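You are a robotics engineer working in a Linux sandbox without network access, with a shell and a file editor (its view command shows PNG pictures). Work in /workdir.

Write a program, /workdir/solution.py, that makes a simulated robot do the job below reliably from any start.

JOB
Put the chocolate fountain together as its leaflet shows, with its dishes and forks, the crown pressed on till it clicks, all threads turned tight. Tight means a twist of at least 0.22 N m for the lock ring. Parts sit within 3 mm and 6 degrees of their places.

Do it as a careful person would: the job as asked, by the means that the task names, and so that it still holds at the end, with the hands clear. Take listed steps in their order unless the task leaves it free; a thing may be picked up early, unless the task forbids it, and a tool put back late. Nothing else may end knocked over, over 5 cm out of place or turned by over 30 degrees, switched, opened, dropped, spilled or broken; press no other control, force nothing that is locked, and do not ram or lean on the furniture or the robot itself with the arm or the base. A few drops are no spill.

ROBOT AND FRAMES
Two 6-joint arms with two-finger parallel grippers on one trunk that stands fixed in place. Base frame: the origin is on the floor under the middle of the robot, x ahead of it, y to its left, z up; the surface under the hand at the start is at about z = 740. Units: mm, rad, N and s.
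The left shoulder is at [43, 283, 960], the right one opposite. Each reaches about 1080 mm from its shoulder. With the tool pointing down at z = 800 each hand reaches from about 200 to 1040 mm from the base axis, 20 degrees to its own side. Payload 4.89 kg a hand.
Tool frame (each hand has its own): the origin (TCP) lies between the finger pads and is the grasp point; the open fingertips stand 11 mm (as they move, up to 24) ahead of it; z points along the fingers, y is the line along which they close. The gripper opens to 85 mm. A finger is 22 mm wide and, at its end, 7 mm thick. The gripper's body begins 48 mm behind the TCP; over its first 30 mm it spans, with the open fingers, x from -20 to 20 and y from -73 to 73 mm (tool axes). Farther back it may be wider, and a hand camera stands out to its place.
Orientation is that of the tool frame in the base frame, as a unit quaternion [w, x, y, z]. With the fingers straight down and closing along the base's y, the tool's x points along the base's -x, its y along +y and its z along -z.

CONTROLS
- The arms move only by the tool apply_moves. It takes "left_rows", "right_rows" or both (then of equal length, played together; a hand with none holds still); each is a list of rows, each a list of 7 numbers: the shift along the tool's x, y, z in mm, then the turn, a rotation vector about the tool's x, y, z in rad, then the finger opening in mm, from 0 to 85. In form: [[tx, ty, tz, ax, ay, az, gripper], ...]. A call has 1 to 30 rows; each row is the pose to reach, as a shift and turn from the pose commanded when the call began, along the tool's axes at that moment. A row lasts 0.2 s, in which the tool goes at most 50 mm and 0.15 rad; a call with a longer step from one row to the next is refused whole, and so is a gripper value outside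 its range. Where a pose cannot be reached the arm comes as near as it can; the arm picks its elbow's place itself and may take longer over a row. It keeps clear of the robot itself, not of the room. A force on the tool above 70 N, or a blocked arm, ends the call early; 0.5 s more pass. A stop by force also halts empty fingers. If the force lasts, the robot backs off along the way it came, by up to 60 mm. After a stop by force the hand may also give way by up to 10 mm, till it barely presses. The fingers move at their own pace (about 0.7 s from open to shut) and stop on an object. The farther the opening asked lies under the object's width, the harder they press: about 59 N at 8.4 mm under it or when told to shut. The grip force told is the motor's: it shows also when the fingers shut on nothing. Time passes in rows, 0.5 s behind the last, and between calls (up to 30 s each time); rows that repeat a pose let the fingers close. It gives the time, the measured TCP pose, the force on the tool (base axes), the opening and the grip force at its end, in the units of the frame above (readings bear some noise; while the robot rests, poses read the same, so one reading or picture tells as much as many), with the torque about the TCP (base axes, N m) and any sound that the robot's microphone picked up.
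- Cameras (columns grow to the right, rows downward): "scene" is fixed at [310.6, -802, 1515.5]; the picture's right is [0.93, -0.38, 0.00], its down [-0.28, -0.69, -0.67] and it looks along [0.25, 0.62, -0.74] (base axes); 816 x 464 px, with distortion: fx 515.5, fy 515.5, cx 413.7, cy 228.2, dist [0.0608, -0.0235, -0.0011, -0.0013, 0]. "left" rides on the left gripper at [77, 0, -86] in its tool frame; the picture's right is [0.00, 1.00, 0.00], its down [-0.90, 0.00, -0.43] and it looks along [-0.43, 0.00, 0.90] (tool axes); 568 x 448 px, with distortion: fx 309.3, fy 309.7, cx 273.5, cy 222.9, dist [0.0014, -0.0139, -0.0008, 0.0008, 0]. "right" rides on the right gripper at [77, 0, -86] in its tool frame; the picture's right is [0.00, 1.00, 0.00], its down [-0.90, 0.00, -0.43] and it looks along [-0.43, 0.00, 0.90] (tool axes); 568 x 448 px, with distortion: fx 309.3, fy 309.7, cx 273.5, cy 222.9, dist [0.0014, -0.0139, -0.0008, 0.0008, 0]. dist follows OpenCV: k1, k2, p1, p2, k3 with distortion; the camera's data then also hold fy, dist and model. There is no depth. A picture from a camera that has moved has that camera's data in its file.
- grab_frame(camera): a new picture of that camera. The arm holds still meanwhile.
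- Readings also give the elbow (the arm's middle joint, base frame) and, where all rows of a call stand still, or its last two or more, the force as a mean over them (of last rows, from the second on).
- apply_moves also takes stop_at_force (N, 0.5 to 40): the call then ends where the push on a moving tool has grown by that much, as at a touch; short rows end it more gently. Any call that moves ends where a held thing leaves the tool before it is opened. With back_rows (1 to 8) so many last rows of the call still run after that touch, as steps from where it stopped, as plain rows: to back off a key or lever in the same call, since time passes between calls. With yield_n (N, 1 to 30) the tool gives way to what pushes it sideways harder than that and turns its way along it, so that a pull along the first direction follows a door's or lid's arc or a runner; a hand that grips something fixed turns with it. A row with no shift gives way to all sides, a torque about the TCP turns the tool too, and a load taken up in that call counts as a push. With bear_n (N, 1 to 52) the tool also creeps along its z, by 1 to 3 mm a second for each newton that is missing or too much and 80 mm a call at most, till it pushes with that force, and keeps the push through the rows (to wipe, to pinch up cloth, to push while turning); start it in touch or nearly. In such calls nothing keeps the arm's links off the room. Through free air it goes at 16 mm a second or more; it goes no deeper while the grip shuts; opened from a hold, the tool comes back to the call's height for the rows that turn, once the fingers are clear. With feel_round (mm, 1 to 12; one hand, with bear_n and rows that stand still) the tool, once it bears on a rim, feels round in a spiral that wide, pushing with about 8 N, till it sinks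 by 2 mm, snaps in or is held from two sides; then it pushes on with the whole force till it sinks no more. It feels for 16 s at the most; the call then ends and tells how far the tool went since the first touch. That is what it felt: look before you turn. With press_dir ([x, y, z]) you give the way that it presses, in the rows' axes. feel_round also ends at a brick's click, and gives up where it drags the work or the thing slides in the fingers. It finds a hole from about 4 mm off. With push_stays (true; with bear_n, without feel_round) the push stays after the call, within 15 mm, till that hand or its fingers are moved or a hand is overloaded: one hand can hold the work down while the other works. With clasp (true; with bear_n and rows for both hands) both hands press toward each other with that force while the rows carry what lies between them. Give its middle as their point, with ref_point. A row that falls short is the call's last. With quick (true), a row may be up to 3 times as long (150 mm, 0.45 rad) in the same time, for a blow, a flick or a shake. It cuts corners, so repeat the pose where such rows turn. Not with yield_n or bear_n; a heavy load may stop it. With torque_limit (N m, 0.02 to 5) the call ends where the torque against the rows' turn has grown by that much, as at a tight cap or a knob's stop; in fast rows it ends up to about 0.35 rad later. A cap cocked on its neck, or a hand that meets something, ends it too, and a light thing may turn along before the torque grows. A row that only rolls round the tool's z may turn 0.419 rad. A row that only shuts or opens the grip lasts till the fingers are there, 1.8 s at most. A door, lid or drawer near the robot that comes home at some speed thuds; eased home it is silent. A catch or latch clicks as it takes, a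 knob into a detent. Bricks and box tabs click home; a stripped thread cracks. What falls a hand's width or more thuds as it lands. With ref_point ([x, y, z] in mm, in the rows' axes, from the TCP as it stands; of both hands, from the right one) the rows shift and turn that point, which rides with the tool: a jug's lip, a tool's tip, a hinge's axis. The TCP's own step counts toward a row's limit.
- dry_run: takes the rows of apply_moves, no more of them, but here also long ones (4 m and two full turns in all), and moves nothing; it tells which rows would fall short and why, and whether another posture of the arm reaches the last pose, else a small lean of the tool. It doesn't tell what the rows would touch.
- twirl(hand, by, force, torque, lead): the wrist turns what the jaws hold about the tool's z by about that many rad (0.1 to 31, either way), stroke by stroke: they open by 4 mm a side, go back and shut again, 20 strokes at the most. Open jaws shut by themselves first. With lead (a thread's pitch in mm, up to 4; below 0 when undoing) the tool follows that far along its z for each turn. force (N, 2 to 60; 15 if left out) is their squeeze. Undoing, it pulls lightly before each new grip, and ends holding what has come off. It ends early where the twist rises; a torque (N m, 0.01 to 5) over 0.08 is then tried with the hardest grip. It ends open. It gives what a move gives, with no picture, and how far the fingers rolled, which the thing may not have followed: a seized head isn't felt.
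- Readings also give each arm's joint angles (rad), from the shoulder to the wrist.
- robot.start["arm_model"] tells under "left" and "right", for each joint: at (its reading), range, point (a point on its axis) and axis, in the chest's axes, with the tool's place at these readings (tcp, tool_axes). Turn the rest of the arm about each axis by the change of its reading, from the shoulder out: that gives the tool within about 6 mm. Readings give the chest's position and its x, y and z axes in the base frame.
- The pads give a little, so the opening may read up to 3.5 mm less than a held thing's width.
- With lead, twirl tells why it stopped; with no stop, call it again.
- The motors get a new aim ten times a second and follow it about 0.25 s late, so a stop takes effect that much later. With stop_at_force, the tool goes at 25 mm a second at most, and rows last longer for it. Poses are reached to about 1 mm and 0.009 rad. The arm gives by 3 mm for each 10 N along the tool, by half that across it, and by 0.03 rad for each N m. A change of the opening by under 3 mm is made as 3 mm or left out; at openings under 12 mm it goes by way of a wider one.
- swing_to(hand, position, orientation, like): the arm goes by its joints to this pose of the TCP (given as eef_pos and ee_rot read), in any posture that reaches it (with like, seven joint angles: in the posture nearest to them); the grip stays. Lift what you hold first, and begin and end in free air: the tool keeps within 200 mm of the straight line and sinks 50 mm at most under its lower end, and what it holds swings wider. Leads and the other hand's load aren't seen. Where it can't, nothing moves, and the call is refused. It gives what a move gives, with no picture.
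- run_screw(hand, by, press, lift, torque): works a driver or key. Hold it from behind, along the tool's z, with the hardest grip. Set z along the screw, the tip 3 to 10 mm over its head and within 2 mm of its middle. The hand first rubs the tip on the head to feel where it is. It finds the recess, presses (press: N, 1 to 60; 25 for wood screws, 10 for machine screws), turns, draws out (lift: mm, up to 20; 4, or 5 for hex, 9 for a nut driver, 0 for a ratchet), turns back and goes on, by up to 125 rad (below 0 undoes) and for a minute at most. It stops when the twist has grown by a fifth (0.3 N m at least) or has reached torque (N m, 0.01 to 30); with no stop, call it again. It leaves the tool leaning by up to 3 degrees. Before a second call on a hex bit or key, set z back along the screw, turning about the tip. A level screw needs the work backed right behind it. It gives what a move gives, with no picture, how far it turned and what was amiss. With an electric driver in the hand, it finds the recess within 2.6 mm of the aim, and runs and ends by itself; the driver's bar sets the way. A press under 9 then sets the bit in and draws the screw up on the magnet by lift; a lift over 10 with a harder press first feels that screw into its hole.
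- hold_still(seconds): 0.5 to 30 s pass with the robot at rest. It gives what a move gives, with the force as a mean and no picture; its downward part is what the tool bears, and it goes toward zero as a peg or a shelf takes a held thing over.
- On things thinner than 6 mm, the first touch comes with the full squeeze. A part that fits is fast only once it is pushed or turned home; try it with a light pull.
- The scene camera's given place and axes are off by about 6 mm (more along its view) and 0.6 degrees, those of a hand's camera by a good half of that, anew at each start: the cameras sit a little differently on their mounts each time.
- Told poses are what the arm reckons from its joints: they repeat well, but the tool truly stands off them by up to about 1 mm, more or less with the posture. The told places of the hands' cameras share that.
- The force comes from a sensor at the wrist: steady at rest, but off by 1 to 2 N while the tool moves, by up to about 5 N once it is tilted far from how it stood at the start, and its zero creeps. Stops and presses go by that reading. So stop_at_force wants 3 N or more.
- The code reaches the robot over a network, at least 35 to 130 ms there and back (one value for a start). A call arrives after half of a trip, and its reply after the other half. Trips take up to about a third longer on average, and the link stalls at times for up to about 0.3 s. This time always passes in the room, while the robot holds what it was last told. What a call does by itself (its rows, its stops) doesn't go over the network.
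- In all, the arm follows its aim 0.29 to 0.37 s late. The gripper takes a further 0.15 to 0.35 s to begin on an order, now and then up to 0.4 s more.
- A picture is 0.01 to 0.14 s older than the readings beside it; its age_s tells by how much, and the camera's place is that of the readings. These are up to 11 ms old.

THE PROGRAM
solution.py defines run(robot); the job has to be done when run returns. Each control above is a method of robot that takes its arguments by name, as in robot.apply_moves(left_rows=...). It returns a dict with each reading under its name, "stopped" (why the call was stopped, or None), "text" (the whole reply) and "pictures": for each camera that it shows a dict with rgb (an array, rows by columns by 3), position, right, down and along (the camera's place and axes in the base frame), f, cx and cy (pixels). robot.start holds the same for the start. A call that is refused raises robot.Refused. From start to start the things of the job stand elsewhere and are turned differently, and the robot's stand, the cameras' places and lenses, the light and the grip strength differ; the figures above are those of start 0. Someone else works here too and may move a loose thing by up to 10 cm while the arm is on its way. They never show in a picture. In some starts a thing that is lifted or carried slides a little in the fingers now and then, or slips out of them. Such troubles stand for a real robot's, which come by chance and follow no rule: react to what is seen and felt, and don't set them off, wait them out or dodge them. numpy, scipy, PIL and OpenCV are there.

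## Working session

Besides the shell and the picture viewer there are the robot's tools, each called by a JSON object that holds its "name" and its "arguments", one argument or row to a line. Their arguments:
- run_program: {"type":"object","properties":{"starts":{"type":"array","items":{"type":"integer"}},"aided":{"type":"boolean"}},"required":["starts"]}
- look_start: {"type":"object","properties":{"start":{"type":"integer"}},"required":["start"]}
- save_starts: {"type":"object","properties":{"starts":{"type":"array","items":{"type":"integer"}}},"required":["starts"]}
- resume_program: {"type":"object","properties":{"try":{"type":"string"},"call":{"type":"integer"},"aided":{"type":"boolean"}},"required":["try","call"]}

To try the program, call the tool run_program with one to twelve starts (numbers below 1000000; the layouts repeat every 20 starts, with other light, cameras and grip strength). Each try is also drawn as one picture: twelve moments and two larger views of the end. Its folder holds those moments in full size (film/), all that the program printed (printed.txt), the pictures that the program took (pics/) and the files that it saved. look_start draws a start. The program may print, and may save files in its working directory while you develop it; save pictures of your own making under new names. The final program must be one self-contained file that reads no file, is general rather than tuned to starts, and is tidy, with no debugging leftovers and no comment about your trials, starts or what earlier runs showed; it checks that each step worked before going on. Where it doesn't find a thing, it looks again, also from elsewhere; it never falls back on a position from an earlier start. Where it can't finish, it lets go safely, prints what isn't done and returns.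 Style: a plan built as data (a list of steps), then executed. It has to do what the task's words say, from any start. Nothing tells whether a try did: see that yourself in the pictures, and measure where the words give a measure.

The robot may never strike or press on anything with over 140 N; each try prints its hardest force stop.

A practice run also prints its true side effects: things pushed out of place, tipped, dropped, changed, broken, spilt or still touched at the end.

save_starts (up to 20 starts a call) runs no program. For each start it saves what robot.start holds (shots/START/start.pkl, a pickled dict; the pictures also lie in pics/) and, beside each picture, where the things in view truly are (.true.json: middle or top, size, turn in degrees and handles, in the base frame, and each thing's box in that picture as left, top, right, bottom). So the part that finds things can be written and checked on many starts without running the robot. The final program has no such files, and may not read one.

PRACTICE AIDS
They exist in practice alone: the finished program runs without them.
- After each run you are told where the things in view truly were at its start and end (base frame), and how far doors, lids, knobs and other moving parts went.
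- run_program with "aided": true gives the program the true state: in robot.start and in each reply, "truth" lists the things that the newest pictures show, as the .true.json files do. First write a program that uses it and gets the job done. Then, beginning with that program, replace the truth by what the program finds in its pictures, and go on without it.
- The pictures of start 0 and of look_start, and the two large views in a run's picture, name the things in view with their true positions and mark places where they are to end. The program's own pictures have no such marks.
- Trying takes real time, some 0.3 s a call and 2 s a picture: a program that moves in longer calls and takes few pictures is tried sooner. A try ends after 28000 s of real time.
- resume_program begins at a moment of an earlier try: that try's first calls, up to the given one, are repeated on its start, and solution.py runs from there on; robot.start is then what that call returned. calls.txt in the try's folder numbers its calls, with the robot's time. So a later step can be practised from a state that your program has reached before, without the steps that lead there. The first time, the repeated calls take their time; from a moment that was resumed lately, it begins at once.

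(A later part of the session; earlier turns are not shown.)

```bash
cd /workdir; cat src/c_vision.py
```

```text
# ---------------------------------------------------------------- the gripper

def fingertip(opening):
    """How far the fingertips stand ahead of the TCP."""
    return np.interp(opening, [0, 13, 30, 45, 56, 70, 85], [24, 24.3, 23.7, 21.6, 19.8, 16.4, 11])


def gripper_boxes(opening):
    """The fingers' links and the palm in the tool frame, each as a centre pose and half sizes."""
    y, z = opening / 2, fingertip(opening)
    knuckle = np.interp(opening, [0, 85], [56, 66])
    links = [((y + 3.75, z - 38), (y + 3.75, z), 11, 3.75),
             ((y + 10, z - 38), (y + 9, z - 14), 9, 4.5),
             ((y + 28, z - 54), (y + 9, z - 31), 13.5, 7),
             ((12.7, -77), (y + 11, z - 40), 19.5, 6.5),
             ((knuckle, -92), (y + 25, z - 45), 13.5, 6.5),
             ((15, -100), (15, -49), 18, 15)]
    boxes = []
    for (start, end, width, thickness), side in itertools.product(links, (-1, 1)):
        start, end = np.array([[0, side * start[0], start[1]], [0, side * end[0], end[1]]])
        along = unit(end - start)
        boxes.append((Pose((start + end) / 2, np.c_[[1, 0, 0], np.cross(along, [1, 0, 0]), along]),
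                      np.array([width, thickness, length(end - start) / 2])))
    return boxes


# ---------------------------------------------------------------- seeing

def ramp(values, low, high):
    return np.clip((values - low) / (high - low), 0, 1)


def blur(image, sigma):
    return cv2.GaussianBlur(image, (0, 0), sigma)


class Mount:
    """How a camera truly sits, in the frame that the robot tells for it."""

    def __init__(self):
        self.pose = Pose()


class View:
    """One picture of a hand camera, made ready for matching."""

    def __init__(self, picture, tool, opening, mount):
        axes = np.array([picture['right'], picture['down'], picture['along']], float).T
        self.told, self.tool, self.mount = Pose(picture['position'], turn(turn_vector(axes))), tool, mount
        self.focus = np.array([picture['f'], picture.get('fy', picture['f'])], float)
        self.centre = np.array([picture['cx'], picture['cy']], float)
        self.size = np.array(picture['rgb'].shape[1::-1])
        matrix = np.r_[np.c_[np.diag(self.focus), self.centre], [UP]]
        maps = cv2.initUndistortRectifyMap(matrix, np.array(picture.get('dist', [0.0] * 5), float), None,
                                           matrix, tuple(map(int, self.size)), cv2.CV_32FC1)
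        self.rgb = cv2.remap(np.asarray(picture['rgb'], np.float32), *maps, cv2.INTER_CUBIC,
                             borderMode=cv2.BORDER_REPLICATE).clip(0, 255)
        self.image = blur(self.rgb, 0.7)
        self.free_depth = self._hand_depth(opening)
        self._edge_fields()
        self._tints()

    @property
    def camera(self):
        return self.told @ self.mount.pose

    def _hand_depth(self, opening):
        """For each pixel, how far the camera sees before its own hand is in the way."""
        u, v = np.meshgrid(np.arange(1.5, self.size[0], 4), np.arange(1.5, self.size[1], 4))
        camera = self.tool.inverse() @ self.camera
        rays = np.dstack([(np.dstack([u, v]) - self.centre) / self.focus, np.ones_like(u)]) @ camera.R.T
        depth = np.full(u.shape, np.inf)
        for box, half in gripper_boxes(opening):
            ends = np.sort([(side * (half + 1) - box.inner(camera.p)) / (rays @ box.R + 1e-9)
                            for side in (-1, 1)], 0)
            enter, leave = ends[0].max(-1), ends[1].min(-1)
            depth = np.where((enter < leave) & (enter > 0), np.minimum(depth, enter), depth)
        depth = cv2.erode(np.minimum(depth, 1e4).astype(np.float32), np.ones((3, 3)))
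        depth = cv2.resize(depth, tuple(map(int, self.size)), interpolation=cv2.INTER_NEAREST)
        depth[:3] = depth[-3:] = depth[:, :3] = depth[:, -3:] = 0
        return depth

    def _edge_fields(self):
        """Edge strength (0 to 1) with twice the edge normal's angle, as complex numbers."""
        gain = 60 / (blur(self.image, 2.5) + 25)
        dx, dy = (cv2.Sobel(self.image, cv2.CV_32F, *order, scale=1 / 8) * gain for order in ((1, 0), (0, 1)))
        energy = (dx * dx + dy * dy).mean(2)
        self.noise = max(np.sqrt(np.percentile(energy[self.free_depth > 500], 30)), 0.25)
        scale = cv2.dilate(energy, np.ones((3, 3))) + 0.1 * blur(energy, 3) + (2 * self.noise + 0.9) ** 2
        doubled = np.dstack([(dx * dx - dy * dy).mean(2), 2 * (dx * dy).mean(2)]) / scale[..., None]
        self.fields = [blur(doubled, sigma).view(np.complex64)[..., 0] for sigma in (0.5, 1.2, 3.0)]

    def _tints(self):
        red, green, blue = np.moveaxis(np.log(blur(self.rgb, 0.8) + 8), -1, 0)
        grey = (np.abs(red - green) < 0.2) & (np.abs(green - blue) < 0.25) & (self.free_depth > 500)
        grey &= green > np.percentile(green, 20)
        warm, yellow, light = (a - (np.median(a[grey]) if grey.any() else 0)
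                               for a in (red - green, green - blue, green))
        orange = ramp(warm, 0.25, 0.45) * ramp(yellow, 0.15, 0.3)
        self.tints = {name: (tint * 255).astype(np.uint8) for name, tint in {
            'red': ramp(warm, 0.3, 0.55) * ramp(yellow - 0.45 * warm, 0.12, -0.02),
            'orange': orange,
            'plain': 1 - orange,
            'dark': ramp(light, -0.35, -0.65) * ramp(warm, 0.45, 0.25),
            'white': ramp(cv2.dilate(light, np.ones((5, 5))), 0.0, 0.25) * ramp(np.hypot(warm, yellow), 0.3, 0.2),
            'colour': ramp(np.hypot(warm, yellow), 0.25, 0.4),
            'busy': np.abs(self.fields[1]) > 0.3,
        }.items()}

    def project(self, points):
        """Pixels and depths of points of the base frame."""
        local = self.camera.inner(points)
        depth = np.maximum(local[..., 2], 1.0)
        return local[..., :2] / depth[..., None] * self.focus + self.centre, depth

    def locate(self, points):
        """Flat pixel indices of points, and which of them the camera can see."""
        pixels, depth = self.project(points)
        pixels = np.clip(pixels + 0.5, 0, self.size - 1).astype(np.int32)
        index = pixels[..., 1] * self.size[0] + pixels[..., 0]
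        return index, (depth > 20) & (depth < self.free_depth.ravel()[index])

    def tangents(self, points, directions):
        return unit(self.project(points + directions * 0.1)[0] - self.project(points)[0])

    def agreement(self, points, tangents, level):
        """How well the picture shows an edge along each tangent (-1 to 1), and where it can tell."""
        index, seen = self.locate(points)
        phase = (tangents[..., 1] + 1j * tangents[..., 0]) ** 2
        return (self.fields[level].ravel()[index] * phase).real * seen, seen

    def edges_of(self, thing, covers=()):
        """Points and directions of a thing's edges that are in sight, and their share of all."""
        eye = self.camera.p
        edges = thing.shape.edges_from(thing.pose.inner(eye))
        points, directions = thing.pose.outer(edges[:, :3]), edges[:, 3:] @ thing.pose.R.T
        seen = self.locate(points)[1]
        covers = [cover for cover in covers if cover is not thing]
        if covers:
            seen[seen] = unhidden(points[seen], eye, lambda p: distance_to(covers, p))
        return points[seen], directions[seen], seen.mean()

    def nearest_edges(self, pixels, tangents, reach):
        """Offsets across each tangent to the likeliest edge within reach, and whether there is one."""
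        normals = tangents[:, ::-1] * [-1, 1]
        steps = np.arange(-reach - 1, reach + 1.01, 0.25)
        across = pixels[:, None] + normals[:, None] * steps[:, None]
        profile = np.mean([cv2.remap(self.image, (across + tangents[:, None] * side).astype(np.float32), None,
                                     cv2.INTER_LINEAR, borderMode=cv2.BORDER_REPLICATE)
                           for side in (-1.5, 0, 1.5)], 0)
        profile *= 60 / (profile.mean(1, keepdims=True) + 25)
        slope, steps = length(profile[:, 4:] - profile[:, :-4]) / np.sqrt(3), steps[2:-2]
        inner, enough = slope[:, 1:-1], 1.5 * self.noise + 0.6
        merit = np.minimum(inner, 5 * enough) * (inner >= slope[:, 2:]) * (inner >= slope[:, :-2])
        best = (merit * np.exp(-0.5 * (steps[1:-1] / reach) ** 2)).argmax(1) + 1
        peak = slope[np.arange(len(best)), best]
        weights = np.maximum(slope - 0.6 * peak[:, None], 0) * (np.abs(steps - steps[best, None]) < 1.3)
        return normals, weights @ steps / (weights.sum(1) + 1e-9), merit.max(1) > enough


def match(thing, views, covers=()):
    """How well the pictures show the thing (about 0.5 and more if they do), and how much of it."""
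    total = coverage = 0.0
    for view in views:
        points, directions, share = view.edges_of(thing, covers)
        if len(points):
            total += share * view.agreement(points, view.tangents(points, directions), 0)[0].mean()
            coverage += share
    return total / max(coverage, 1e-6), coverage


def fit(things, views, spread, axes=np.eye(3), covers=(), reaches=(4, 3, 2, 1.5, 1.5), calibrate=False):
    """Moves things, as one body, till their edges lie on those in the pictures.

    spread tells how far they may be off: three shifts along the given axes and three turns about
    them. With calibrate, the cameras' mounts are fitted too.
    """
    mounts = list({id(view.mount): view.mount for view in views}.values()) if calibrate else []
    spread = np.r_[spread, np.tile([2.5, 2.5, 2.5, 0.004, 0.004, 0.004], len(mounts))] + 1e-6
    moved = np.zeros(len(spread))
    for reach in reaches:
        pivot, rows, offsets = things[0].middle, [np.zeros((0, len(spread)))], [np.zeros(0)]
        for view, thing in itertools.product(views, things):
            points, directions, _ = view.edges_of(thing, [*covers, *things])
            if len(points) < 5:
                continue
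            camera, pixels = view.camera, view.project(points)[0]
            normals, offset, found = view.nearest_edges(pixels, view.tangents(points, directions), reach)
            local, scaled = camera.inner(points), normals * view.focus
            slopes = np.c_[scaled, -(scaled * local[:, :2]).sum(1) / local[:, 2]] / local[:, 2:]
            world, row = slopes @ camera.R.T, np.zeros((len(points), len(spread)))
            row[:, :6] = np.c_[world @ axes, np.cross(points - pivot, world) @ axes]
            if calibrate:
                first = 6 + 6 * mounts.index(view.mount)
                row[:, first:first + 6] = -np.c_[slopes, np.cross(local, slopes)]
            rows.append(row[found])
            offsets.append(offset[found])
        rows, offsets, step = np.vstack(rows), np.concatenate(offsets), np.zeros(len(spread))
        for _ in range(4):
            weights = 0.5 / (1 + ((offsets - rows @ step) / (reach / 3)) ** 2)
            step = np.linalg.solve(rows.T @ (rows * weights[:, None]) + np.diag(spread ** -2),
                                   rows.T @ (offsets * weights) - moved / spread ** 2)
        moved += step
        motion = Pose(pivot + axes @ step[:3], turn(axes @ step[3:6])) @ Pose(-pivot)
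        for thing in things:
            thing.pose = motion @ thing.pose
        for mount, change in zip(mounts, step[6:].reshape(-1, 6)):
            mount.pose = mount.pose @ Pose(change[:3], turn(change[3:]))


def tint_share(views, spots, pose, shifts=np.zeros((1, 3)), slack=0):
    """How far the pictures show the spots' tints, for the pose moved by each of the shifts."""
    total, count = np.full(len(shifts), 1e-3), np.full(len(shifts), 1e-3)
    for view, (name, spot) in itertools.product(views, spots):
        tint = cv2.dilate(view.tints[name], np.ones((slack, slack))) if slack else view.tints[name]
        index, seen = view.locate(pose.outer(spot) + shifts)
        total += tint.ravel()[index] / 255 * seen
        count += seen
    return total / count * ((count > 0.5) | (not spots))


def merit(thing, views, covers=()):
    """How sure it is that the thing is there, by its edges, its tints and how much of it is seen."""
    quality, coverage = match(thing, views, covers)
    return quality * coverage / (coverage + 0.5) * np.sqrt(tint_share(views, thing.shape.spots, thing.pose)[0])


def scan(shape, rests, views, low, high, taken=(), step=4.0, level=1, count=8):
    """Tries a shape in its resting poses all over a patch of the table; gives the likeliest."""
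    x, y = np.meshgrid(np.arange(low[0], high[0], step), np.arange(low[1], high[1], step))
    grid = np.c_[x.ravel(), y.ravel(), np.full(x.size, TABLE)]
    trials, sieved = [], {}
    for rest in rests:
        mark = rest.outer(shape.mark[1])
        key = tuple(mark.round())
        if key not in sieved:
            places = grid[distance_to(taken, grid + mark) > 0]
            sieved[key] = places[tint_share(views, [shape.mark], rest, places, slack=27) > 0.6]
        tinted = tint_share(views, shape.spots, rest, sieved[key])
        places, tinted = sieved[key][tinted > 0.5], tinted[tinted > 0.5]
        cells = np.floor(places[:, :2] / 70) @ [1000, 1]
        for cell in np.unique(cells):
            here = places[cells == cell]
            pose, shifts = rest + here.mean(0), here - here.mean(0)
            total, coverage = np.zeros(len(here)), np.full(len(here), 0.5)
            for view in views:
                edges = shape.sketch_from(pose.inner(view.camera.p))
                points = pose.outer(edges[:, :3])
                if view.locate(points)[1].mean() > 0.1:
                    tangents = view.tangents(points, edges[:, 3:] @ pose.R.T)
                    values, seen = view.agreement(points + shifts[:, None], tangents, level)
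                    total += values.mean(1)
                    coverage += seen.mean(1)
            scores = total / coverage * tinted[cells == cell]
            trials += [(scores[i], pose + shifts[i]) for i in np.argsort(-scores)[:3]]
    things = []
    for _, pose in sorted(trials, key=lambda trial: -trial[0]):
        thing = Thing(shape, pose)
        if len(things) < count and all(length(thing.middle - other.middle) > 4 * step for other in things):
            things.append(thing)
    return things


def search(shape, rests, views, low, high, known=(), step=4.0, count=6):
    """Things of this shape on a patch of the table, each with its merit, the surest first."""
    coarse = shape in (BASE, LEAFLET)
    found = []
    for thing in scan(shape, rests, views, low, high, known, step, 2 if coarse else 1, count):
        fit([thing], views, [10, 10, 0, 0, 0, 0.1 if thing.pose.lean > 0.1 else 1], covers=known,
            reaches=(8, 5, 3, 2) if coarse else (3, 2, 1.5))
        if not any(overlap(thing, other) for other in known):
            found.append((merit(thing, views, known), thing))
    return sorted(found, key=lambda entry: -entry[0])


def overlap(thing, other):
    """Whether two things would take the same room on the table."""
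    if thing.shape is LEAFLET or other.shape in (BASE, LEAFLET):
        return (other.distance(thing.pose.outer(thing.shape.hull[::7])) < -3).mean() > 0.03
    first, second = (t.pose.outer(np.outer(np.linspace(0.1, 0.9, 9), UP) * t.shape.height)[:, :2]
                     for t in (thing, other))
    return length(first[:, None] - second).min() < 0.6 * (thing.shape.radius + other.shape.radius)


class Cloud:
    """An obstacle made of balls of one radius."""

    def __init__(self, centres, radius):
        self.tree, self.radius = cKDTree(np.vstack([centres, [[0, 0, -1e4]]])), radius

    def distance(self, points):
        reach = self.tree.query(points, distance_upper_bound=FAR + self.radius)[0]
        return np.minimum(reach - self.radius, FAR)


def find_clutter(views, known):
    """Other things on the table: the room that looks coloured from every side and is no part."""
    cells = np.stack(np.meshgrid(np.arange(300, 1200, 9.0), np.arange(-750, 750, 9.0),
                                 TABLE + np.arange(6, 160, 10.0), indexing='ij'), -1)
    coloured, plain = np.zeros(cells.shape[:3]), np.zeros(cells.shape[:3])
    for view in views:
        mask = cv2.dilate(view.tints['colour'], np.ones((5, 5))) > 128
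        labels = cv2.connectedComponents(mask.astype(np.uint8))[1]
        backdrop = mask & np.isin(labels, labels[view.free_depth < 500])
        index, seen = view.locate(cells)
        coloured += seen & (mask & ~backdrop).ravel()[index]
        plain += seen & ~mask.ravel()[index]
    solid = (coloured >= 2) & (plain <= 0.2 * coloured)
    solid[..., 2:] &= np.logical_and.accumulate(solid[..., 1:-1], -1)
    return Cloud(cells[solid][distance_to(known, cells[solid]) > 14], 6)
```

```bash
cd /workdir; cat src/d_arm.py
```

```text
# ---------------------------------------------------------------- the arms

class Setback(Exception):
    """Something went otherwise than planned; the step has to look anew and try again."""


class Impasse(Exception):
    """The job can't go on."""


def gripper_balls(opening):
    """The hand as balls (x, y, z, radius) in the tool frame, and how many of them are the pads."""
    groups = []
    for box, half in gripper_boxes(opening):
        radius = half.min()
        grid = [np.linspace(radius - h, h - radius, int(np.ceil((h - radius) / radius - 0.2)) + 1) for h in half]
        centres = box.outer(list(itertools.product(*grid)))
        groups.append(np.c_[centres, np.full(len(centres), radius)])
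    housing = [(0, 0, z, 42) for z in range(-120, -300, -30)]
    camera = [(82, 0, -97, 26), (50, 0, -105, 22), (-42, 0, -100, 24)]
    return np.vstack(groups + [housing, camera]), sum(map(len, groups[:4]))


def attitude_angles(R):
    """Yaw, pitch and roll of tool axes; the inverse of attitude."""
    flipped = R @ attitude(0)
    yaw = np.arctan2(flipped[1, 0] - flipped[0, 1], flipped[0, 0] + flipped[1, 1])
    swing = turn_vector(turn(-UP * yaw) @ flipped)
    return np.array([yaw, -swing[1], swing[0]])


def between(start, goal, step, twist=0.14):
    """Poses on the straight way from start (left out) to goal."""
    shift, swing = goal.p - start.p, turn_vector(goal.R @ start.R.T)
    count = max(1, int(np.ceil(max(length(shift) / step, length(swing) / twist))))
    return [Pose(start.p + shift * k / count, turn(swing * k / count) @ start.R) for k in range(1, count + 1)]


class Arm:
    """One arm with its gripper and camera."""

    def __init__(self, robot, side):
        self.robot, self.side, self.sign = robot, side, 1 if side == 'left' else -1
        self.shoulder = np.array(robot.start['chest position']) + [60, 420 * self.sign, 0]
        self.home = Pose([420, 520 * self.sign, 1100], attitude(0))
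        self.mount, self.opening = Mount(), 85.0
        self.held = None  # the Thing in the fingers, its pose in the tool frame
        self.read(robot.start)
        self.aim, self.readings = self.tool, 3

    def read(self, reply):
        w, x, y, z = reply[self.side + '_ee_rot']
        self.tool = Pose(reply[self.side + '_eef_pos'], Rotation.from_quat([x, y, z, w]).as_matrix())
        self.width = reply[self.side + '_width']

    def follow(self, reply, aim):
        """Keeps track of the commanded pose, from which the rows count; aim is None if it is unknown."""
        self.read(reply)
        known = aim is not None and length(self.tool.p - aim.p) < 3
        aim = aim or self.aim
        self.readings = self.readings + 1 if known else 1
        swing = turn_vector(self.tool.R @ aim.R.T)
        share = 1 if length(swing) > 0.02 else min(1 / self.readings, 0.2)
        self.aim = Pose(aim.p + (self.tool.p - aim.p) / self.readings, turn(swing * share) @ aim.R)

    def play(self, poses, **options):
        """Moves through the poses. Only a stop that the options ask for counts as in order."""
        for first in range(0, len(poses), 30):
            batch = poses[first:first + 30]
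            steps = [self.aim.inverse() @ pose for pose in batch]
            rows = np.array([[*step.p, *turn_vector(step.R), self.opening] for step in steps])
            reply = self.robot.apply_moves(**{self.side + '_rows': rows.tolist()}, **options)
            self.follow(reply, None if reply['stopped'] or 'bear_n' in options else batch[-1])
            said(self, reply, options)  #dev
            if self.held and self.width < self.held.shape.width - min(4, self.held.shape.width / 2):
                raise Setback(f'the {self.held.shape.name} slipped out of the fingers')
            if reply['stopped']:
                if not options:
                    raise Setback(f'a move was stopped: {reply["stopped"]}')
                break
        return reply

    def glide(self, goal, step=20):
        self.play(between(self.aim, goal, step))

    def creep(self, goal, force=8):
        """Goes slowly toward goal, till it gets there or touches something."""
        return bool(self.play(between(self.aim, goal, 4, 0.02), stop_at_force=force)['stopped'])

    def bear_down(self, force, **options):
        return self.play([self.aim] * 3, bear_n=force, press_dir=(-UP @ self.aim.R).tolist(), **options)

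    def set_fingers(self, opening):
        self.opening = float(np.clip(opening, 0, 85))
        self.play([self.aim] * 2)

    def look(self):
        reply = self.robot.grab_frame(camera=self.side)
        self.read(reply)
        view = View(reply['pictures'][self.side], self.tool, self.width, self.mount)
        shot(self, view, reply)  #dev
        return view

    def posture(self, places, axes):
        """For tool poses: the arm's spare reach, its last joint's angle, and balls round its links."""
        along = axes[:, :, 2]
        wrist = places - 242 * along
        out = wrist - self.shoulder
        heading = np.arctan2(out[:, 1], out[:, 0]) + self.sign * np.arcsin(134 / np.maximum(length(out[:, :2]), 135))
        side = np.c_[-np.sin(heading), np.cos(heading), 0 * heading]
        ahead = unit(np.cross(along, side))
        bend = wrist - 100 * ahead
        forearm_end = bend + 134 * self.sign * side
        span = forearm_end - self.shoulder
        stretch = np.clip(length(span), 100, 816)[:, None]
        part = (stretch ** 2 + 425 ** 2 - 392 ** 2) / (2 * stretch)
        elbow = self.shoulder + unit(span) * part + np.cross(unit(span), side) * np.sqrt(425 ** 2 - part ** 2)
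        spare = np.min([812 - length(span), length(out[:, :2]) - 260, np.minimum(bend, wrist)[:, 0] - 90,
                        (0.92 - np.abs((along * side).sum(1))) * 400], 0)
        roll = np.arctan2((ahead * axes[:, :, 1]).sum(1), -(ahead * axes[:, :, 0]).sum(1))
        links = [(bend - 25 * ahead, wrist, 4), (forearm_end + 25 * self.sign * side, bend, 5), (elbow, forearm_end, 10)]
        return spare, roll, np.concatenate([np.linspace(a, b, n, axis=1) for a, b, n in links], 1)

    def balls(self, poses, opening, load=None):
        """For tool poses: centres and radii of balls round hand, load and arm, pads first; and posture."""
        hand, pads = gripper_balls(opening)
        if load:
            hull = load.pose.outer(load.shape.hull[::max(1, len(load.shape.hull) // 150)])
            hand = np.vstack([hand, np.c_[hull, np.zeros(len(hull))]])
        places, axes = np.array([pose.p for pose in poses]), np.array([pose.R for pose in poses])
        spare, roll, links = self.posture(places, axes)
        centres = np.concatenate([places[:, None] + hand[:, :3] @ axes.transpose(0, 2, 1), links], 1)
        return centres, np.r_[hand[:, 3], np.full(links.shape[1], 47.0)], pads, spare, roll


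# ---------------------------------------------------------------- choosing poses and ways

ROLL_LIMIT = 2.9


class Level:
    """Everything below a height, as an obstacle."""

    def __init__(self, height):
        self.height = height

    def distance(self, points):
        return points[..., 2] - self.height


def gaps(obstacle, centres, radii):
    """The free room between each ball and an obstacle. Large balls are probed near their skin."""
    probes = np.vstack([np.eye(3), -np.eye(3)])
    result = obstacle.distance(centres) - radii
    large = radii > 20
    inset = (radii[large] - 12)[:, None, None]
    skin = obstacle.distance(centres[..., large, None, :] + probes * inset).min(-1) - 12
    near = result[..., large] + radii[large] < FAR - 1
    result[..., large] = np.where(near, result[..., large], skin)
    result[..., ~large] = np.where(result[..., ~large] + radii[~large] < FAR - 1, result[..., ~large], FAR)
    return result


def strain(arm, poses, rise, opening, obstacles, target=None, load=None):
    """How ill each pose, and the way straight down to it from rise above, suits the arm.

    Under 1 is easy; inf is out of reach or in collision. The pads may touch the target.
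    """
    cost = np.zeros(len(poses))
    for lift in sorted({rise, *np.arange(0, rise, 30)}, reverse=True):
        live = np.flatnonzero(np.isfinite(cost))
        if not len(live):
            break
        centres, radii, pads, spare, roll = arm.balls([poses[i] + UP * lift for i in live], opening, load)
        here = np.where((spare > 0) & (np.abs(roll) < ROLL_LIMIT), 2 * np.exp(-np.abs(spare) / 25)
                        + np.exp((np.abs(roll) - ROLL_LIMIT) * 4) + 0.03 * np.abs(roll), np.inf)
        able = np.isfinite(here)
        for obstacle in obstacles:
            room = gaps(obstacle, centres[able], radii)
            tips, rest = room[:, :pads].min(1), room[:, pads:].min(1)
            if obstacle is target:
                here[able] += 10 * np.exp(-rest / 2.5)
            elif isinstance(obstacle, Cloud):
                here[able] += 10 * np.exp(-np.minimum(tips, rest) / 8)
            else:
                touch = 0 if isinstance(obstacle, Level) else np.where(tips > 0, 5 * np.exp(-np.abs(tips) / 2.5), np.inf)
                here[able] += touch + np.where(rest > 1, 10 * np.exp(-np.abs(rest) / 7), np.inf)
        cost[live] = np.maximum(cost[live], here)
    return cost


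def route(start, goal, stops, swing):
    """Poses from start by way of the stops to goal; the tool turns between the first and last stop."""
    places = np.array([start.p, *stops, goal.p])
    legs = length(np.diff(places[1:-1], axis=0)) + 1
    shares = np.r_[0, 0, np.cumsum(legs) / legs.sum(), 1]
    angles, poses = attitude_angles(start.R), []
    for a, b, low, high in zip(places, places[1:], shares, shares[1:]):
        count = int(np.ceil(max(length(b - a) / 35, np.abs(swing).sum() * (high - low) / 0.14)))
        poses += [Pose(a + (b - a) * k, attitude(*(angles + swing * (low + (high - low) * k))))
                  for k in np.arange(1, count + 1) / max(count, 1)]
    return poses or [goal]


def find_way(arm, goal, obstacles, margin=22):
    """The shortest of some simple ways to goal that keeps the margin, else the one with most room."""
    def room(poses):
        centres, radii, _, spare, roll = arm.balls(poses, arm.width, arm.held)
        if spare.min() < least_spare or np.abs(np.diff(roll)).max(initial=0) > 1:
            return -np.inf
        return min(gaps(obstacle, centres, radii).min() for obstacle in obstacles)

    start = arm.aim
    least_spare = min(0, arm.balls([start, goal], arm.width)[3].min() - 1)
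    margin = min(margin, room([start]) - 1, room([goal]) - 1)
    short = attitude_angles(goal.R) - attitude_angles(start.R)
    short[0] = wrap(short[0])
    swings = [short, short - [np.copysign(2 * np.pi, short[0]), 0, 0]]
    ways = []
    for top in max(start.p[2], goal.p[2]) + np.array([0, 40, 80, 130, 190, 260]):
        for z0, z1 in itertools.product({start.p[2], top}, {goal.p[2], top}):
            first, last = np.r_[start.p[:2], z0], np.r_[goal.p[:2], z1]
            ways.append([first, last])
            ways += [[first, np.r_[(first + last)[:2] / 2 + 130 * np.array([np.cos(a), np.sin(a)]), top], last]
                     for a in circle(6)]
    ways.sort(key=lambda stops: length(np.diff([start.p, *stops, goal.p], axis=0)).sum() + 60 * len(stops))
    best = (-np.inf, None)
    for stops, swing in itertools.product(ways, swings):
        poses = route(start, goal, stops, swing)
        best = max(best, (room([start] + poses), poses), key=lambda entry: entry[0])
        if best[0] >= margin:
            break
    note('way', round(best[0], 1), round(margin, 1), len(best[1] or []))  #dev
    if best[0] < min(margin, 4):
        raise Setback('there is no free way for the arm')
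    return best[1]


def pinch(point, yaw, pitch, depth, width):
    """The tool pose whose pads, shut to width, lie round a point and reach depth below it."""
    slope, side = np.tan(abs(pitch)) + 1e-6, 1 if pitch >= 0 else -1
    behind = depth * slope
    ahead = min(depth / slope, 22 / np.cos(pitch) - behind)
    corner = point - UP * depth - side * (ahead - behind) / 2 * np.array([np.cos(yaw), np.sin(yaw), 0])
    R = attitude(yaw, pitch)
    return Pose(corner - R @ [11 * side, 0, fingertip(width)], R)


def grips(thing):
    """Ways to take a part, as (cost, tool poses); the poses of a way differ by a turn about its axis."""
    part, pose = thing.shape, thing.pose
    low, high = part.band
    if pose.lean > 0.6:
        point, yaw = pose.outer(UP * (low + high) / 2), np.arctan2(pose.axis[1], pose.axis[0])
        depth = min(point[2] - TABLE - 1.2, 9)
        for pitch, flip in itertools.product((0.6, 0.785, 0.95), (0, 1)):
            tool = pinch(point, yaw + flip * np.pi, pitch if flip else -pitch, depth, part.width)
            yield 2 * abs(pitch - 0.785) + 2 * flip, [tool]
        return
    if part is BASIN:
        tools = []
        for side in (-1, 1):
            R = attitude(0, 0, -0.4 * side)
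            tools.append((0, Pose(np.array([0, 66 * side, low]) - R[:, 2] * fingertip(part.width), R)))
    else:
        tools = [(1.5 * abs(pitch) + 0.3 * (pitch < 0), pinch(UP * (low + high) / 2, 0, pitch, (high - low) / 2, part.width))
                 for pitch in (0, 0.25, 0.45, 0.6, 0.75, 0.9, 1.05, -0.3, -0.55, -0.75, -0.95)]
    upright = Pose(pose.p, righting(pose.axis).T)
    for cost, tool in tools:
        yield cost, [upright @ Pose(R=turn(UP * yaw)) @ tool for yaw in circle(24)]


def righting(axis):
    """The least turn that sets an axis upright."""
    return turn(unit(np.cross(axis, UP)) * np.arccos(np.clip(axis[2], -1, 1)))


def carrying(tool, load, place, spin=0.0):
    """The pose, turned by spin from the nearest to tool, that holds the load upright with its foot at place."""
    R = turn(UP * spin) @ righting(tool.R @ load.pose.axis) @ tool.R
    return Pose(place - R @ load.pose.p, R)
```

```bash
cd /workdir; cat src/e_job.py
```

```text
# ---------------------------------------------------------------- the job

SEEN = 0.2  # the merit from which a thing counts as seen
FLAT = [8, 8, 0, 0, 0, 0.06]  # how a thing that stands on the table may be off
TABLE_CORNERS = (280, -760), (1200, 560)


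@dataclass(frozen=True)
class Seat:
    """Where a part belongs."""
    part: Part
    foot: tuple  # in the frame of the fountain's base
    entry: float  # from how far above that it has to come straight down
    proud: float = 0.0  # how much higher it may stay till it is turned or pressed home


class Job:
    """The robot, what it knows of the table, and what it can do there."""

    def __init__(self, robot):
        self.robot = robot
        self.arms = [Arm(robot, 'left'), Arm(robot, 'right')]
        self.base, self.leaflets, self.clutter = None, [], Cloud(np.zeros((0, 3)), 0)
        self.loose, self.fitted = [], {}
        self.floor = Level(TABLE + 170)  # the hands stay over this till the table is known

    # ------------------------------------------------------------ getting about

    @property
    def fountain(self):
        return [self.base, *self.fitted.values()] if self.base else []

    @property
    def things(self):
        return self.fountain + self.leaflets + self.loose

    def obstacles(self, arm):
        other = self.arms[arm is self.arms[0]]
        parked = Cloud(other.balls([other.home], 85)[0][0], 50)
        return [self.floor, self.clutter, parked, *self.things]

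    def place_of(self, seat):
        return self.base.pose.outer(seat.foot)

    def travel(self, arm, goal):
        for other in self.arms:
            if other is not arm:
                self.park(other)
        arm.play(find_way(arm, goal, self.obstacles(arm)))
        if length(arm.tool.p - goal.p) > 3:
            arm.glide(goal)
        if length(arm.tool.p - goal.p) > 4:
            raise Setback('the arm fell short of its goal')

    def park(self, arm):
        if length(arm.aim.p - arm.home.p) > 10:
            arm.opening = 85.0
            arm.play(find_way(arm, arm.home, [self.floor, self.clutter, *self.things]))

    def look_at(self, point, distance, earlier=()):
        """A picture of a point from a free side, well apart from the earlier views."""
        choices = []
        for arm in self.arms:
            tools, costs = [], []
            for yaw, pitch in itertools.product(circle(12), (-0.2, 0.1, 0.4)):
                sight = attitude(yaw, pitch) @ [-0.43, 0, 0.9]
                eye = point - sight * distance
                if unhidden(point[None] - sight * 30, eye, lambda p: distance_to(self.things, p))[0]:
                    tools.append(Pose(eye - attitude(yaw, pitch) @ [77, 0, -86], attitude(yaw, pitch)))
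                    costs.append(length(tools[-1].p - arm.aim.p) / 600
                                 + sum(4 * np.exp(-length(eye - view.camera.p) / 120) for view in earlier))
            if tools:
                costs = costs + strain(arm, tools, 0, 85, [Level(TABLE + 150), *self.obstacles(arm)])
                choices.append((costs.min(), arm, tools[costs.argmin()]))
        cost, arm, tool = min(choices, key=lambda choice: choice[0], default=(np.inf, None, None))
        if not np.isfinite(cost):
            raise Setback('there is no free place to look from')
        arm.opening = 85.0
        self.travel(arm, tool)
        return arm.look()

    # ------------------------------------------------------------ finding things

    def sweep(self, arm, again=0):
        """Pictures of the arm's half of the table from high above; from other places each time again."""
        outer, inner = (290, 20) if arm.side == 'left' else (-430, -130)
        views = []
        for x, y, pitch in ((450, outer, 0), (700, outer, 0.15), (700, inner, 0.15), (450, inner, 0)):
            yaw = (0, -0.6, 0.6)[again % 3]
            arm.opening = 85.0
            self.travel(arm, Pose([x - 30 * again, y + 130 * yaw, 1080], attitude(yaw, pitch + 0.05 * again)))
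            views.append(arm.look())
        return views

    def find_base(self, views):
        rests = [Pose(R=turn(UP * yaw)) for yaw in circle(90)]
        found = search(BASE, rests, views, (330, -420), (980, 420), step=6, count=4)
        note('base', [round(f[0], 2) for f in found])  #dev
        return found[0][1] if found and found[0][0] > SEEN else None

    def find_leaflets(self, views):
        rests = [Pose(R=turn(UP * yaw)) for yaw in np.arange(-0.35, 0.36, 0.035)]
        self.leaflets = []
        for score, thing in search(LEAFLET, rests, views, (600, -600), (1200, 1000), step=8):
            if score > SEEN and all(length(thing.pose.p - other.pose.p) > 380 for other in self.leaflets):
                self.leaflets.append(thing)
            note('leaflet', round(score, 2), thing.pose.p, thing in self.leaflets)  #dev

    def missing(self, part):
        return part.count - sum(thing.shape is part for thing in self.things)

    def find_parts(self, parts, views, low, high, any_way=False):
        """Adds to the loose things what the pictures show of the parts that are missing."""
        found = []
        for part in filter(self.missing, parts):
            rests = list(part.rests(part.tilts if any_way else part.tilts[:1]))
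            found += search(part, rests, views, low, high, self.things, count=3 + 3 * self.missing(part))
        for score, thing in sorted(found, key=lambda entry: -entry[0]):
            if score > SEEN and self.missing(thing.shape) and not any(overlap(thing, other) for other in self.loose):
                self.loose.append(thing)
                note('found', thing.shape.name, round(score, 2), thing.middle, round(thing.pose.lean, 2))  #dev

    def calibrate(self, arm, views):
        """Fits the arm's camera mount, and the base with it, to pictures of the base from all round."""
        for back, yaw, pitch in ((150, 0, 0.5), (0, 0, 0), (0, 1.9, 0), (0, -1.9, 0)):
            self.travel(arm, Pose(self.base.pose.p + [-back, 0, 210], attitude(yaw, pitch)))
            views.append(arm.look())
        fit([self.base], views, FLAT, reaches=(10, 8, 6, 4, 3, 2, 1.5, 1.5), calibrate=True)
        note('calibrated', match(self.base, views), self.base.pose.p, arm.mount.pose.p)  #dev
        if match(self.base, views[-4:])[0] < 0.4:
            self.base, arm.mount.pose = None, Pose()
            raise Setback('the base is not where it was seen')

    def survey(self, attempt):
        """Finds the base, calibrates both cameras on it, and finds everything else."""
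        views = []
        for arm in self.arms:
            own = self.sweep(arm, attempt)
            self.base = self.base or self.find_base(own)
            if not self.base:
                raise Setback('the base is not in sight')
            self.find_leaflets(views + own)
            self.calibrate(arm, own)
            views += own
        self.find_leaflets(views)
        self.find_parts(PARTS, views, *TABLE_CORNERS)
        self.clutter = find_clutter(views, self.things)
        for part in PARTS:
            self.hunt(part)
        self.floor = Level(TABLE)

    def hunt(self, part, near=None):
        """Looks for a missing part: first round a place, if one is given, then all over the table."""
        views = []
        while near is not None and self.missing(part) and len(views) < 4:
            views.append(self.look_at(np.r_[near[:2], TABLE + 20], 380, views))
            if len(views) % 2 == 0:
                self.find_parts([part], views, near[:2] - 220, near[:2] + 220, any_way=True)
        for again in (1, 2):
            if self.missing(part):
                views = views[-8:] + [view for arm in self.arms for view in self.sweep(arm, again)]
                self.find_parts(PARTS, views, *TABLE_CORNERS, any_way=True)
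        if self.missing(part):
            raise Impasse(f'the {part.name} is nowhere to be seen')

    def sight(self, thing, view):
        """Fits a loose thing to a close picture. If it isn't there, it is sought."""
        self.loose.remove(thing)
        part, mark = thing.shape, thing.pose.outer(thing.shape.mark[1])
        here = Pose(mark * [1, 1, 0] + UP * TABLE)
        spins = circle(1 if part.round else 12)
        rests = [here.inverse() @ thing.pose @ Pose(R=turn(UP * spin)) for spin in spins]
        found = search(part, rests, [view], mark[:2] - 9, mark[:2] + 9.1, self.things, step=1.5, count=2)
        note('sight', part.name, [(round(s, 2), t.middle - thing.middle) for s, t in found], show=(view, [t for _, t in found[:1]]))  #dev
        if not found or found[0][0] < 0.8 * SEEN:
            self.hunt(part, mark)
            raise Setback(f'the {part.name} is not where it was')
        thing.pose = found[0][1].pose
        self.loose.append(thing)

    def sight_fountain(self, view, covers=()):
        """Fits the fountain, as far as it is built, to a picture. If it has been moved, it is sought."""
        before = self.base.pose
        fit(self.fountain, [view], [2, 2, 0, 0, 0, 0.015], covers=covers)
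        quality, coverage = match(self.base, [view], [*covers, *self.fountain])
        note('fountain', round(quality, 2), round(coverage, 2), self.base.pose.p - before.p)  #dev
        if quality < 0.25 and coverage > 0.1:
            views = []
            for _ in range(3):
                views.append(self.look_at(before.outer(UP * 230), 260, views))
            base = self.find_base(views)
            if not base:
                raise Setback('the base is not in sight')
            motion = base.pose @ self.base.pose.inverse()
            for thing in self.fountain:
                thing.pose = motion @ thing.pose
            raise Setback('the fountain is not where it was')

    def sight_load(self, arm, view):
        """Fits the held part to a picture, as it may have slid or swung in the fingers."""
        part, start = arm.held.shape, view.tool @ arm.held.pose
        points, directions, _ = view.edges_of(Thing(part, start))
        pads = view.tool @ Pose([0, 0, 12])
        trials = []
        for x, z, swing in itertools.product(range(-10, 11, 2), range(-8, 17, 2), np.arange(-0.36, 0.37, 0.04)):
            motion = pads @ Pose([x, 0, z], turn([0, swing, 0])) @ pads.inverse()
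            moved = motion.outer(points[::3])
            values = view.agreement(moved, view.tangents(moved, directions[::3] @ motion.R.T), 1)[0]
            trials.append((values.sum(), motion @ start))
        found = []
        for pose in [start] + [pose for _, pose in sorted(trials, key=lambda trial: -trial[0])[:4]]:
            thing = Thing(part, pose)
            sway = 0.04 if part is BASIN else 0.012
            fit([thing], [view], [1.5, 1, 1, sway, 0.03, sway], view.tool.R)
            found.append((match(thing, [view])[0] + 0.03 * (pose is start), thing))
        quality, thing = max(found, key=lambda entry: entry[0])
        note('load', [round(f[0], 2) for f in found], 'moved', (thing.pose.p - start.p) @ view.tool.R, np.degrees(turn_vector(thing.pose.R @ start.R.T) @ view.tool.R), show=(view, [thing, *self.fountain]), check=thing)  #dev
        if quality > SEEN:
            arm.held.pose = view.tool.inverse() @ thing.pose
        return Thing(part, view.tool @ arm.held.pose)

    # ------------------------------------------------------------ handling parts

    @staticmethod
    def gape(part):
        """The opening with which the fingers pass a part."""
        return part.width + (30 if part is BASIN else 14 if part is FORK else 22)

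    @staticmethod
    def headroom(thing, tool):
        """How far over a grasp the fingertips are well clear of the thing."""
        top = thing.pose.outer(thing.shape.hull)[:, 2].max()
        return top + 30 - tool.outer([(x, y, 24) for x in (-11, 11) for y in (-20, 20)])[:, 2].min()

    def setting(self, arm, tool, load, seat):
        """The cost and the tool pose of the best way to set a load on its seat."""
        tools = [carrying(tool, load, self.place_of(seat), spin) for spin in circle(24)]
        obstacles = [obstacle for obstacle in self.obstacles(arm) if obstacle is not load.source]
        costs = strain(arm, tools, seat.entry + 25, self.gape(load.shape), obstacles)
        costs += 0.05 * np.abs(wrap(circle(24)))
        return costs.min(), tools[costs.argmin()]

    def choose(self, things, seat, arms):
        """The best of these things to take for a seat, as (arm, thing, index of the way, of the pose)."""
        best = (np.inf, None)
        for arm, thing in itertools.product(arms, things):
            extra = 0.4 * (length(arm.aim.p - arm.home.p) < 10) + max(0, -arm.sign * thing.middle[1]) / 300
            for way, (cost, tools) in enumerate(grips(thing)):
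                if cost + extra >= best[0]:
                    continue
                costs = strain(arm, tools, self.headroom(thing, tools[0]), self.gape(thing.shape),
                               self.obstacles(arm), target=thing)
                tool, cost = tools[costs.argmin()], cost + extra + costs.min()
                if cost < best[0]:
                    load = Thing(thing.shape, tool.inverse() @ thing.pose, thing)
                    cost += self.setting(arm, tool, load, seat)[0]
                    best = min(best, (cost, (arm, thing, way, costs.argmin())), key=lambda entry: entry[0])
        if not best[1]:
            raise Impasse(f'there is no way to take the {seat.part.name}')
        note('choice', round(best[0], 2), best[1][0].side, best[1][1].middle, attitude_angles(list(grips(best[1][1]))[best[1][2]][1][best[1][3]].R))  #dev
        return best[1]

    def take(self, seat):
        """Picks up a part for the seat and gives the arm that holds it."""
        part = seat.part
        arm, thing, way, index = self.choose([t for t in self.loose if t.shape is part], seat, self.arms)

        def grasp():
            return list(grips(thing))[way][1][index]

        rise = UP * self.headroom(thing, grasp())
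        arm.opening = self.gape(part)
        self.travel(arm, grasp() + rise)
        self.sight(thing, arm.look())
        arm.glide(grasp() + rise - UP * 12)
        self.retreat = grasp() + rise
        if arm.creep(grasp(), 6) and arm.tool.p[2] - grasp().p[2] > 3:
            raise Setback(f'the hand met something on its way down to the {part.name}')
        self.sight(thing, arm.look())
        arm.set_fingers(part.width - 9)
        note('grip', arm.width, arm.tool.p - grasp().p)  #dev
        if abs(arm.width - part.width) > min(3.5, part.width / 2):
            raise Setback(f'the fingers did not get hold of the {part.name}')
        self.loose.remove(thing)
        arm.held = Thing(part, arm.tool.inverse() @ thing.pose)
        if part is not BASIN:
            arm.held.pose.p[1] -= arm.held.pose.outer(UP * np.mean(part.band))[1]
        arm.glide(arm.aim + rise, step=12)
        self.retreat = None
        return arm

    def lower(self, arm, seat):
        """Aims the held part at its seat and lets it down; tells whether it got there."""
        def tool(height):
            return carrying(arm.aim, arm.held, self.place_of(seat) + UP * height)

        def short():
            return (arm.tool @ arm.held.pose).p[2] - self.place_of(seat)[2] > seat.proud + 3

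        for _ in range(3):
            view = arm.look()
            self.sight_fountain(view, [self.sight_load(arm, view)])
            goal = tool(seat.entry + 10)
            off = length((goal.p - arm.aim.p)[:2]) + 60 * length(turn_vector(goal.R @ arm.aim.R.T))
            arm.glide(goal if off < 3 else tool(seat.entry + 20), step=10)
            if off < 3:
                break
        self.retreat = tool(seat.entry + 25)
        arm.creep(tool(-4))
        note('down', (arm.tool @ arm.held.pose).p - self.place_of(seat))  #dev
        if short():
            arm.bear_down(12, feel_round=5)
            arm.creep(arm.aim + UP * (tool(-4).p[2] - arm.aim.p[2]))
            note('felt', (arm.tool @ arm.held.pose).p - self.place_of(seat))  #dev
        return not short()

    def let_go(self, arm):
        """Opens the fingers and gives the thing that they held, where it is now."""
        thing, arm.held = Thing(arm.held.shape, arm.tool @ arm.held.pose), None
        arm.set_fingers(self.gape(thing.shape))
        return thing

    def check(self, seat, thing, view):
        """Whether the picture shows the thing on its seat."""
        fit([thing], [view], [1.5, 1.5, 1.5, 0.02, 0.02, 0 if thing.shape.round else 0.3], covers=self.fountain)
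        quality, coverage = match(thing, [view], self.fountain)
        off = thing.pose.p - self.place_of(seat)
        note('check', seat.part.name, round(quality, 2), round(coverage, 2), off, round(np.degrees(thing.pose.lean), 1), show=(view, [thing, *self.fountain]), check=thing)  #dev
        return quality > SEEN and length(off[:2]) < 4 and -4 < off[2] < seat.proud + 3.5 and thing.pose.lean < 0.1

    def assemble(self, attempt, seat):
        """Takes a part from the table and sets it on its seat."""
        self.hunt(seat.part)
        arm = self.take(seat)
        cost, tool = self.setting(arm, arm.aim, arm.held, seat)
        self.travel(arm, tool + UP * (seat.entry + 25))
        for _ in range(4):
            if self.lower(arm, seat):
                break
            arm.glide(self.retreat, step=8)
        else:
            raise Setback(f'the {seat.part.name} does not go onto its seat')
        thing = self.let_go(arm)
        arm.glide(arm.aim + UP * max(seat.entry + 25, self.headroom(thing, arm.aim)), step=12)
        self.retreat = None
        if not self.check(seat, thing, arm.look()):
            raise Setback(f'the {seat.part.name} is not on its seat')
        self.fitted[seat] = thing

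    def over(self, point, opening, rise):
        """Brings an arm, fingers down, to rise over the pose that has its fingertips at the point."""
        tools = [Pose(point + UP * fingertip(opening), attitude(yaw)) for yaw in (-0.6, 0, 0.6)]
        costs = [strain(arm, [tool + UP * 20 for tool in tools], rise, opening, self.obstacles(arm))
                 + length(arm.aim.p - point) / 500 for arm in self.arms]
        which, index = np.unravel_index(np.argmin(costs), np.shape(costs))
        arm = self.arms[which]
        arm.opening = opening
        self.travel(arm, tools[index] + UP * rise)
        self.sight_fountain(arm.look())
        return arm

    def tighten(self, attempt, seat, torque):
        """Turns the lock ring down its thread till the twist reaches torque."""
        ring = self.fitted[seat]
        height = UP * (ring.pose.p[2] - self.place_of(seat)[2])
        arm = self.over(self.place_of(seat) + height + UP * 5, 66.0, 60)
        goal = Pose(self.place_of(seat) + height + UP * (4 + fingertip(RING.width)), arm.aim.R)
        self.retreat = goal + UP * 60
        arm.glide(goal + UP * 30)
        arm.creep(goal)
        for _ in range(5):
            reply = self.robot.twirl(hand=arm.side, by=25, force=15, torque=torque, lead=2)
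            arm.follow(reply, None)
            said(arm, reply, {'twirl': 1})  #dev
            if 'rose to the torque' in reply['text']:
                break
        tight = 'rose to the torque' in reply['text']
        ring.pose = Pose(self.place_of(seat))
        arm.glide(arm.aim + UP * 60, step=12)
        self.retreat = None
        view = arm.look()
        self.sight_fountain(view)
        if not (tight and self.check(Seat(RING, seat.foot, 0), ring, view)):
            raise Setback('the lock ring is not tight')

    def press(self, attempt, seat):
        """Presses the crown down by its rim till it clicks."""
        arm = self.over(self.place_of(seat) + UP * CROWN.height, 34.0, 40)
        goal = Pose(self.place_of(seat) + UP * (CROWN.height + fingertip(34)), arm.aim.R)
        self.retreat = goal + UP * 40
        arm.glide(goal + UP * 15)
        arm.creep(goal - UP * 3, 5)
        clicked = any('snap' in arm.bear_down(force)['text'] for force in (25, 40, 52))
        arm.glide(self.retreat, step=10)
        self.retreat = None
        if not clicked:
            raise Setback('the crown has not clicked')

    def recover(self):
        """After a setback: gets the hands empty and out into the open."""
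        raise Impasse('no recovery yet')


# ---------------------------------------------------------------- the plan

RING_SEAT = Seat(RING, (0, 0, 65), entry=43, proud=9)
CROWN_SEAT = Seat(CROWN, (0, 0, 200.5), entry=12, proud=2.5)

PLAN = [
    ('find the base and the parts', Job.survey),
    *((f'dish {n} into its well', Job.assemble, Seat(DISH, (*well, 16), entry=12)) for n, well in enumerate(WELLS, 1)),
    ('basin over the boss', Job.assemble, Seat(BASIN, (0, 0, 62), entry=46)),
    ('lock ring onto the boss', Job.assemble, RING_SEAT),
    ('lock ring turned tight', Job.tighten, RING_SEAT, 0.32),
    ('auger onto the drive pin', Job.assemble, Seat(AUGER, (0, 0, 94), entry=14)),
    ('tower over the auger', Job.assemble, Seat(TOWER, (0, 0, 79), entry=129)),
    ('large tier onto the tower', Job.assemble, Seat(LARGE_TIER, (0, 0, 101), entry=110)),
    ('medium tier onto the tower', Job.assemble, Seat(MEDIUM_TIER, (0, 0, 133), entry=78)),
    ('small tier onto the tower', Job.assemble, Seat(SMALL_TIER, (0, 0, 163), entry=48)),
    ('crown onto the tower', Job.assemble, CROWN_SEAT),
    ('crown pressed till it clicks', Job.press, CROWN_SEAT),
    *((f'fork {n} into its holder', Job.assemble, Seat(FORK, (*hole, 28), entry=56)) for n, hole in enumerate(HOLES, 1)),
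]


def carry_out(job, action, arguments, attempts=6):
    for attempt in range(attempts):
        try:
            return action(job, attempt, *arguments)
        except Setback as setback:
            print(f'  {setback}')
            job.recover()
    raise Impasse(f'it failed {attempts} times')


def run(robot):
    job = Job(robot)
    watch(job)  #dev
    for index, (name, action, *arguments) in enumerate(PLAN):
        try:
            carry_out(job, action, arguments)
            print(f'done: {name}')
        except Impasse as reason:
            print(f'Stopped, as {reason}. Not done: ' + '; '.join(step[0] for step in PLAN[index:]))
            break
    for arm in job.arms:
        job.park(arm)
```

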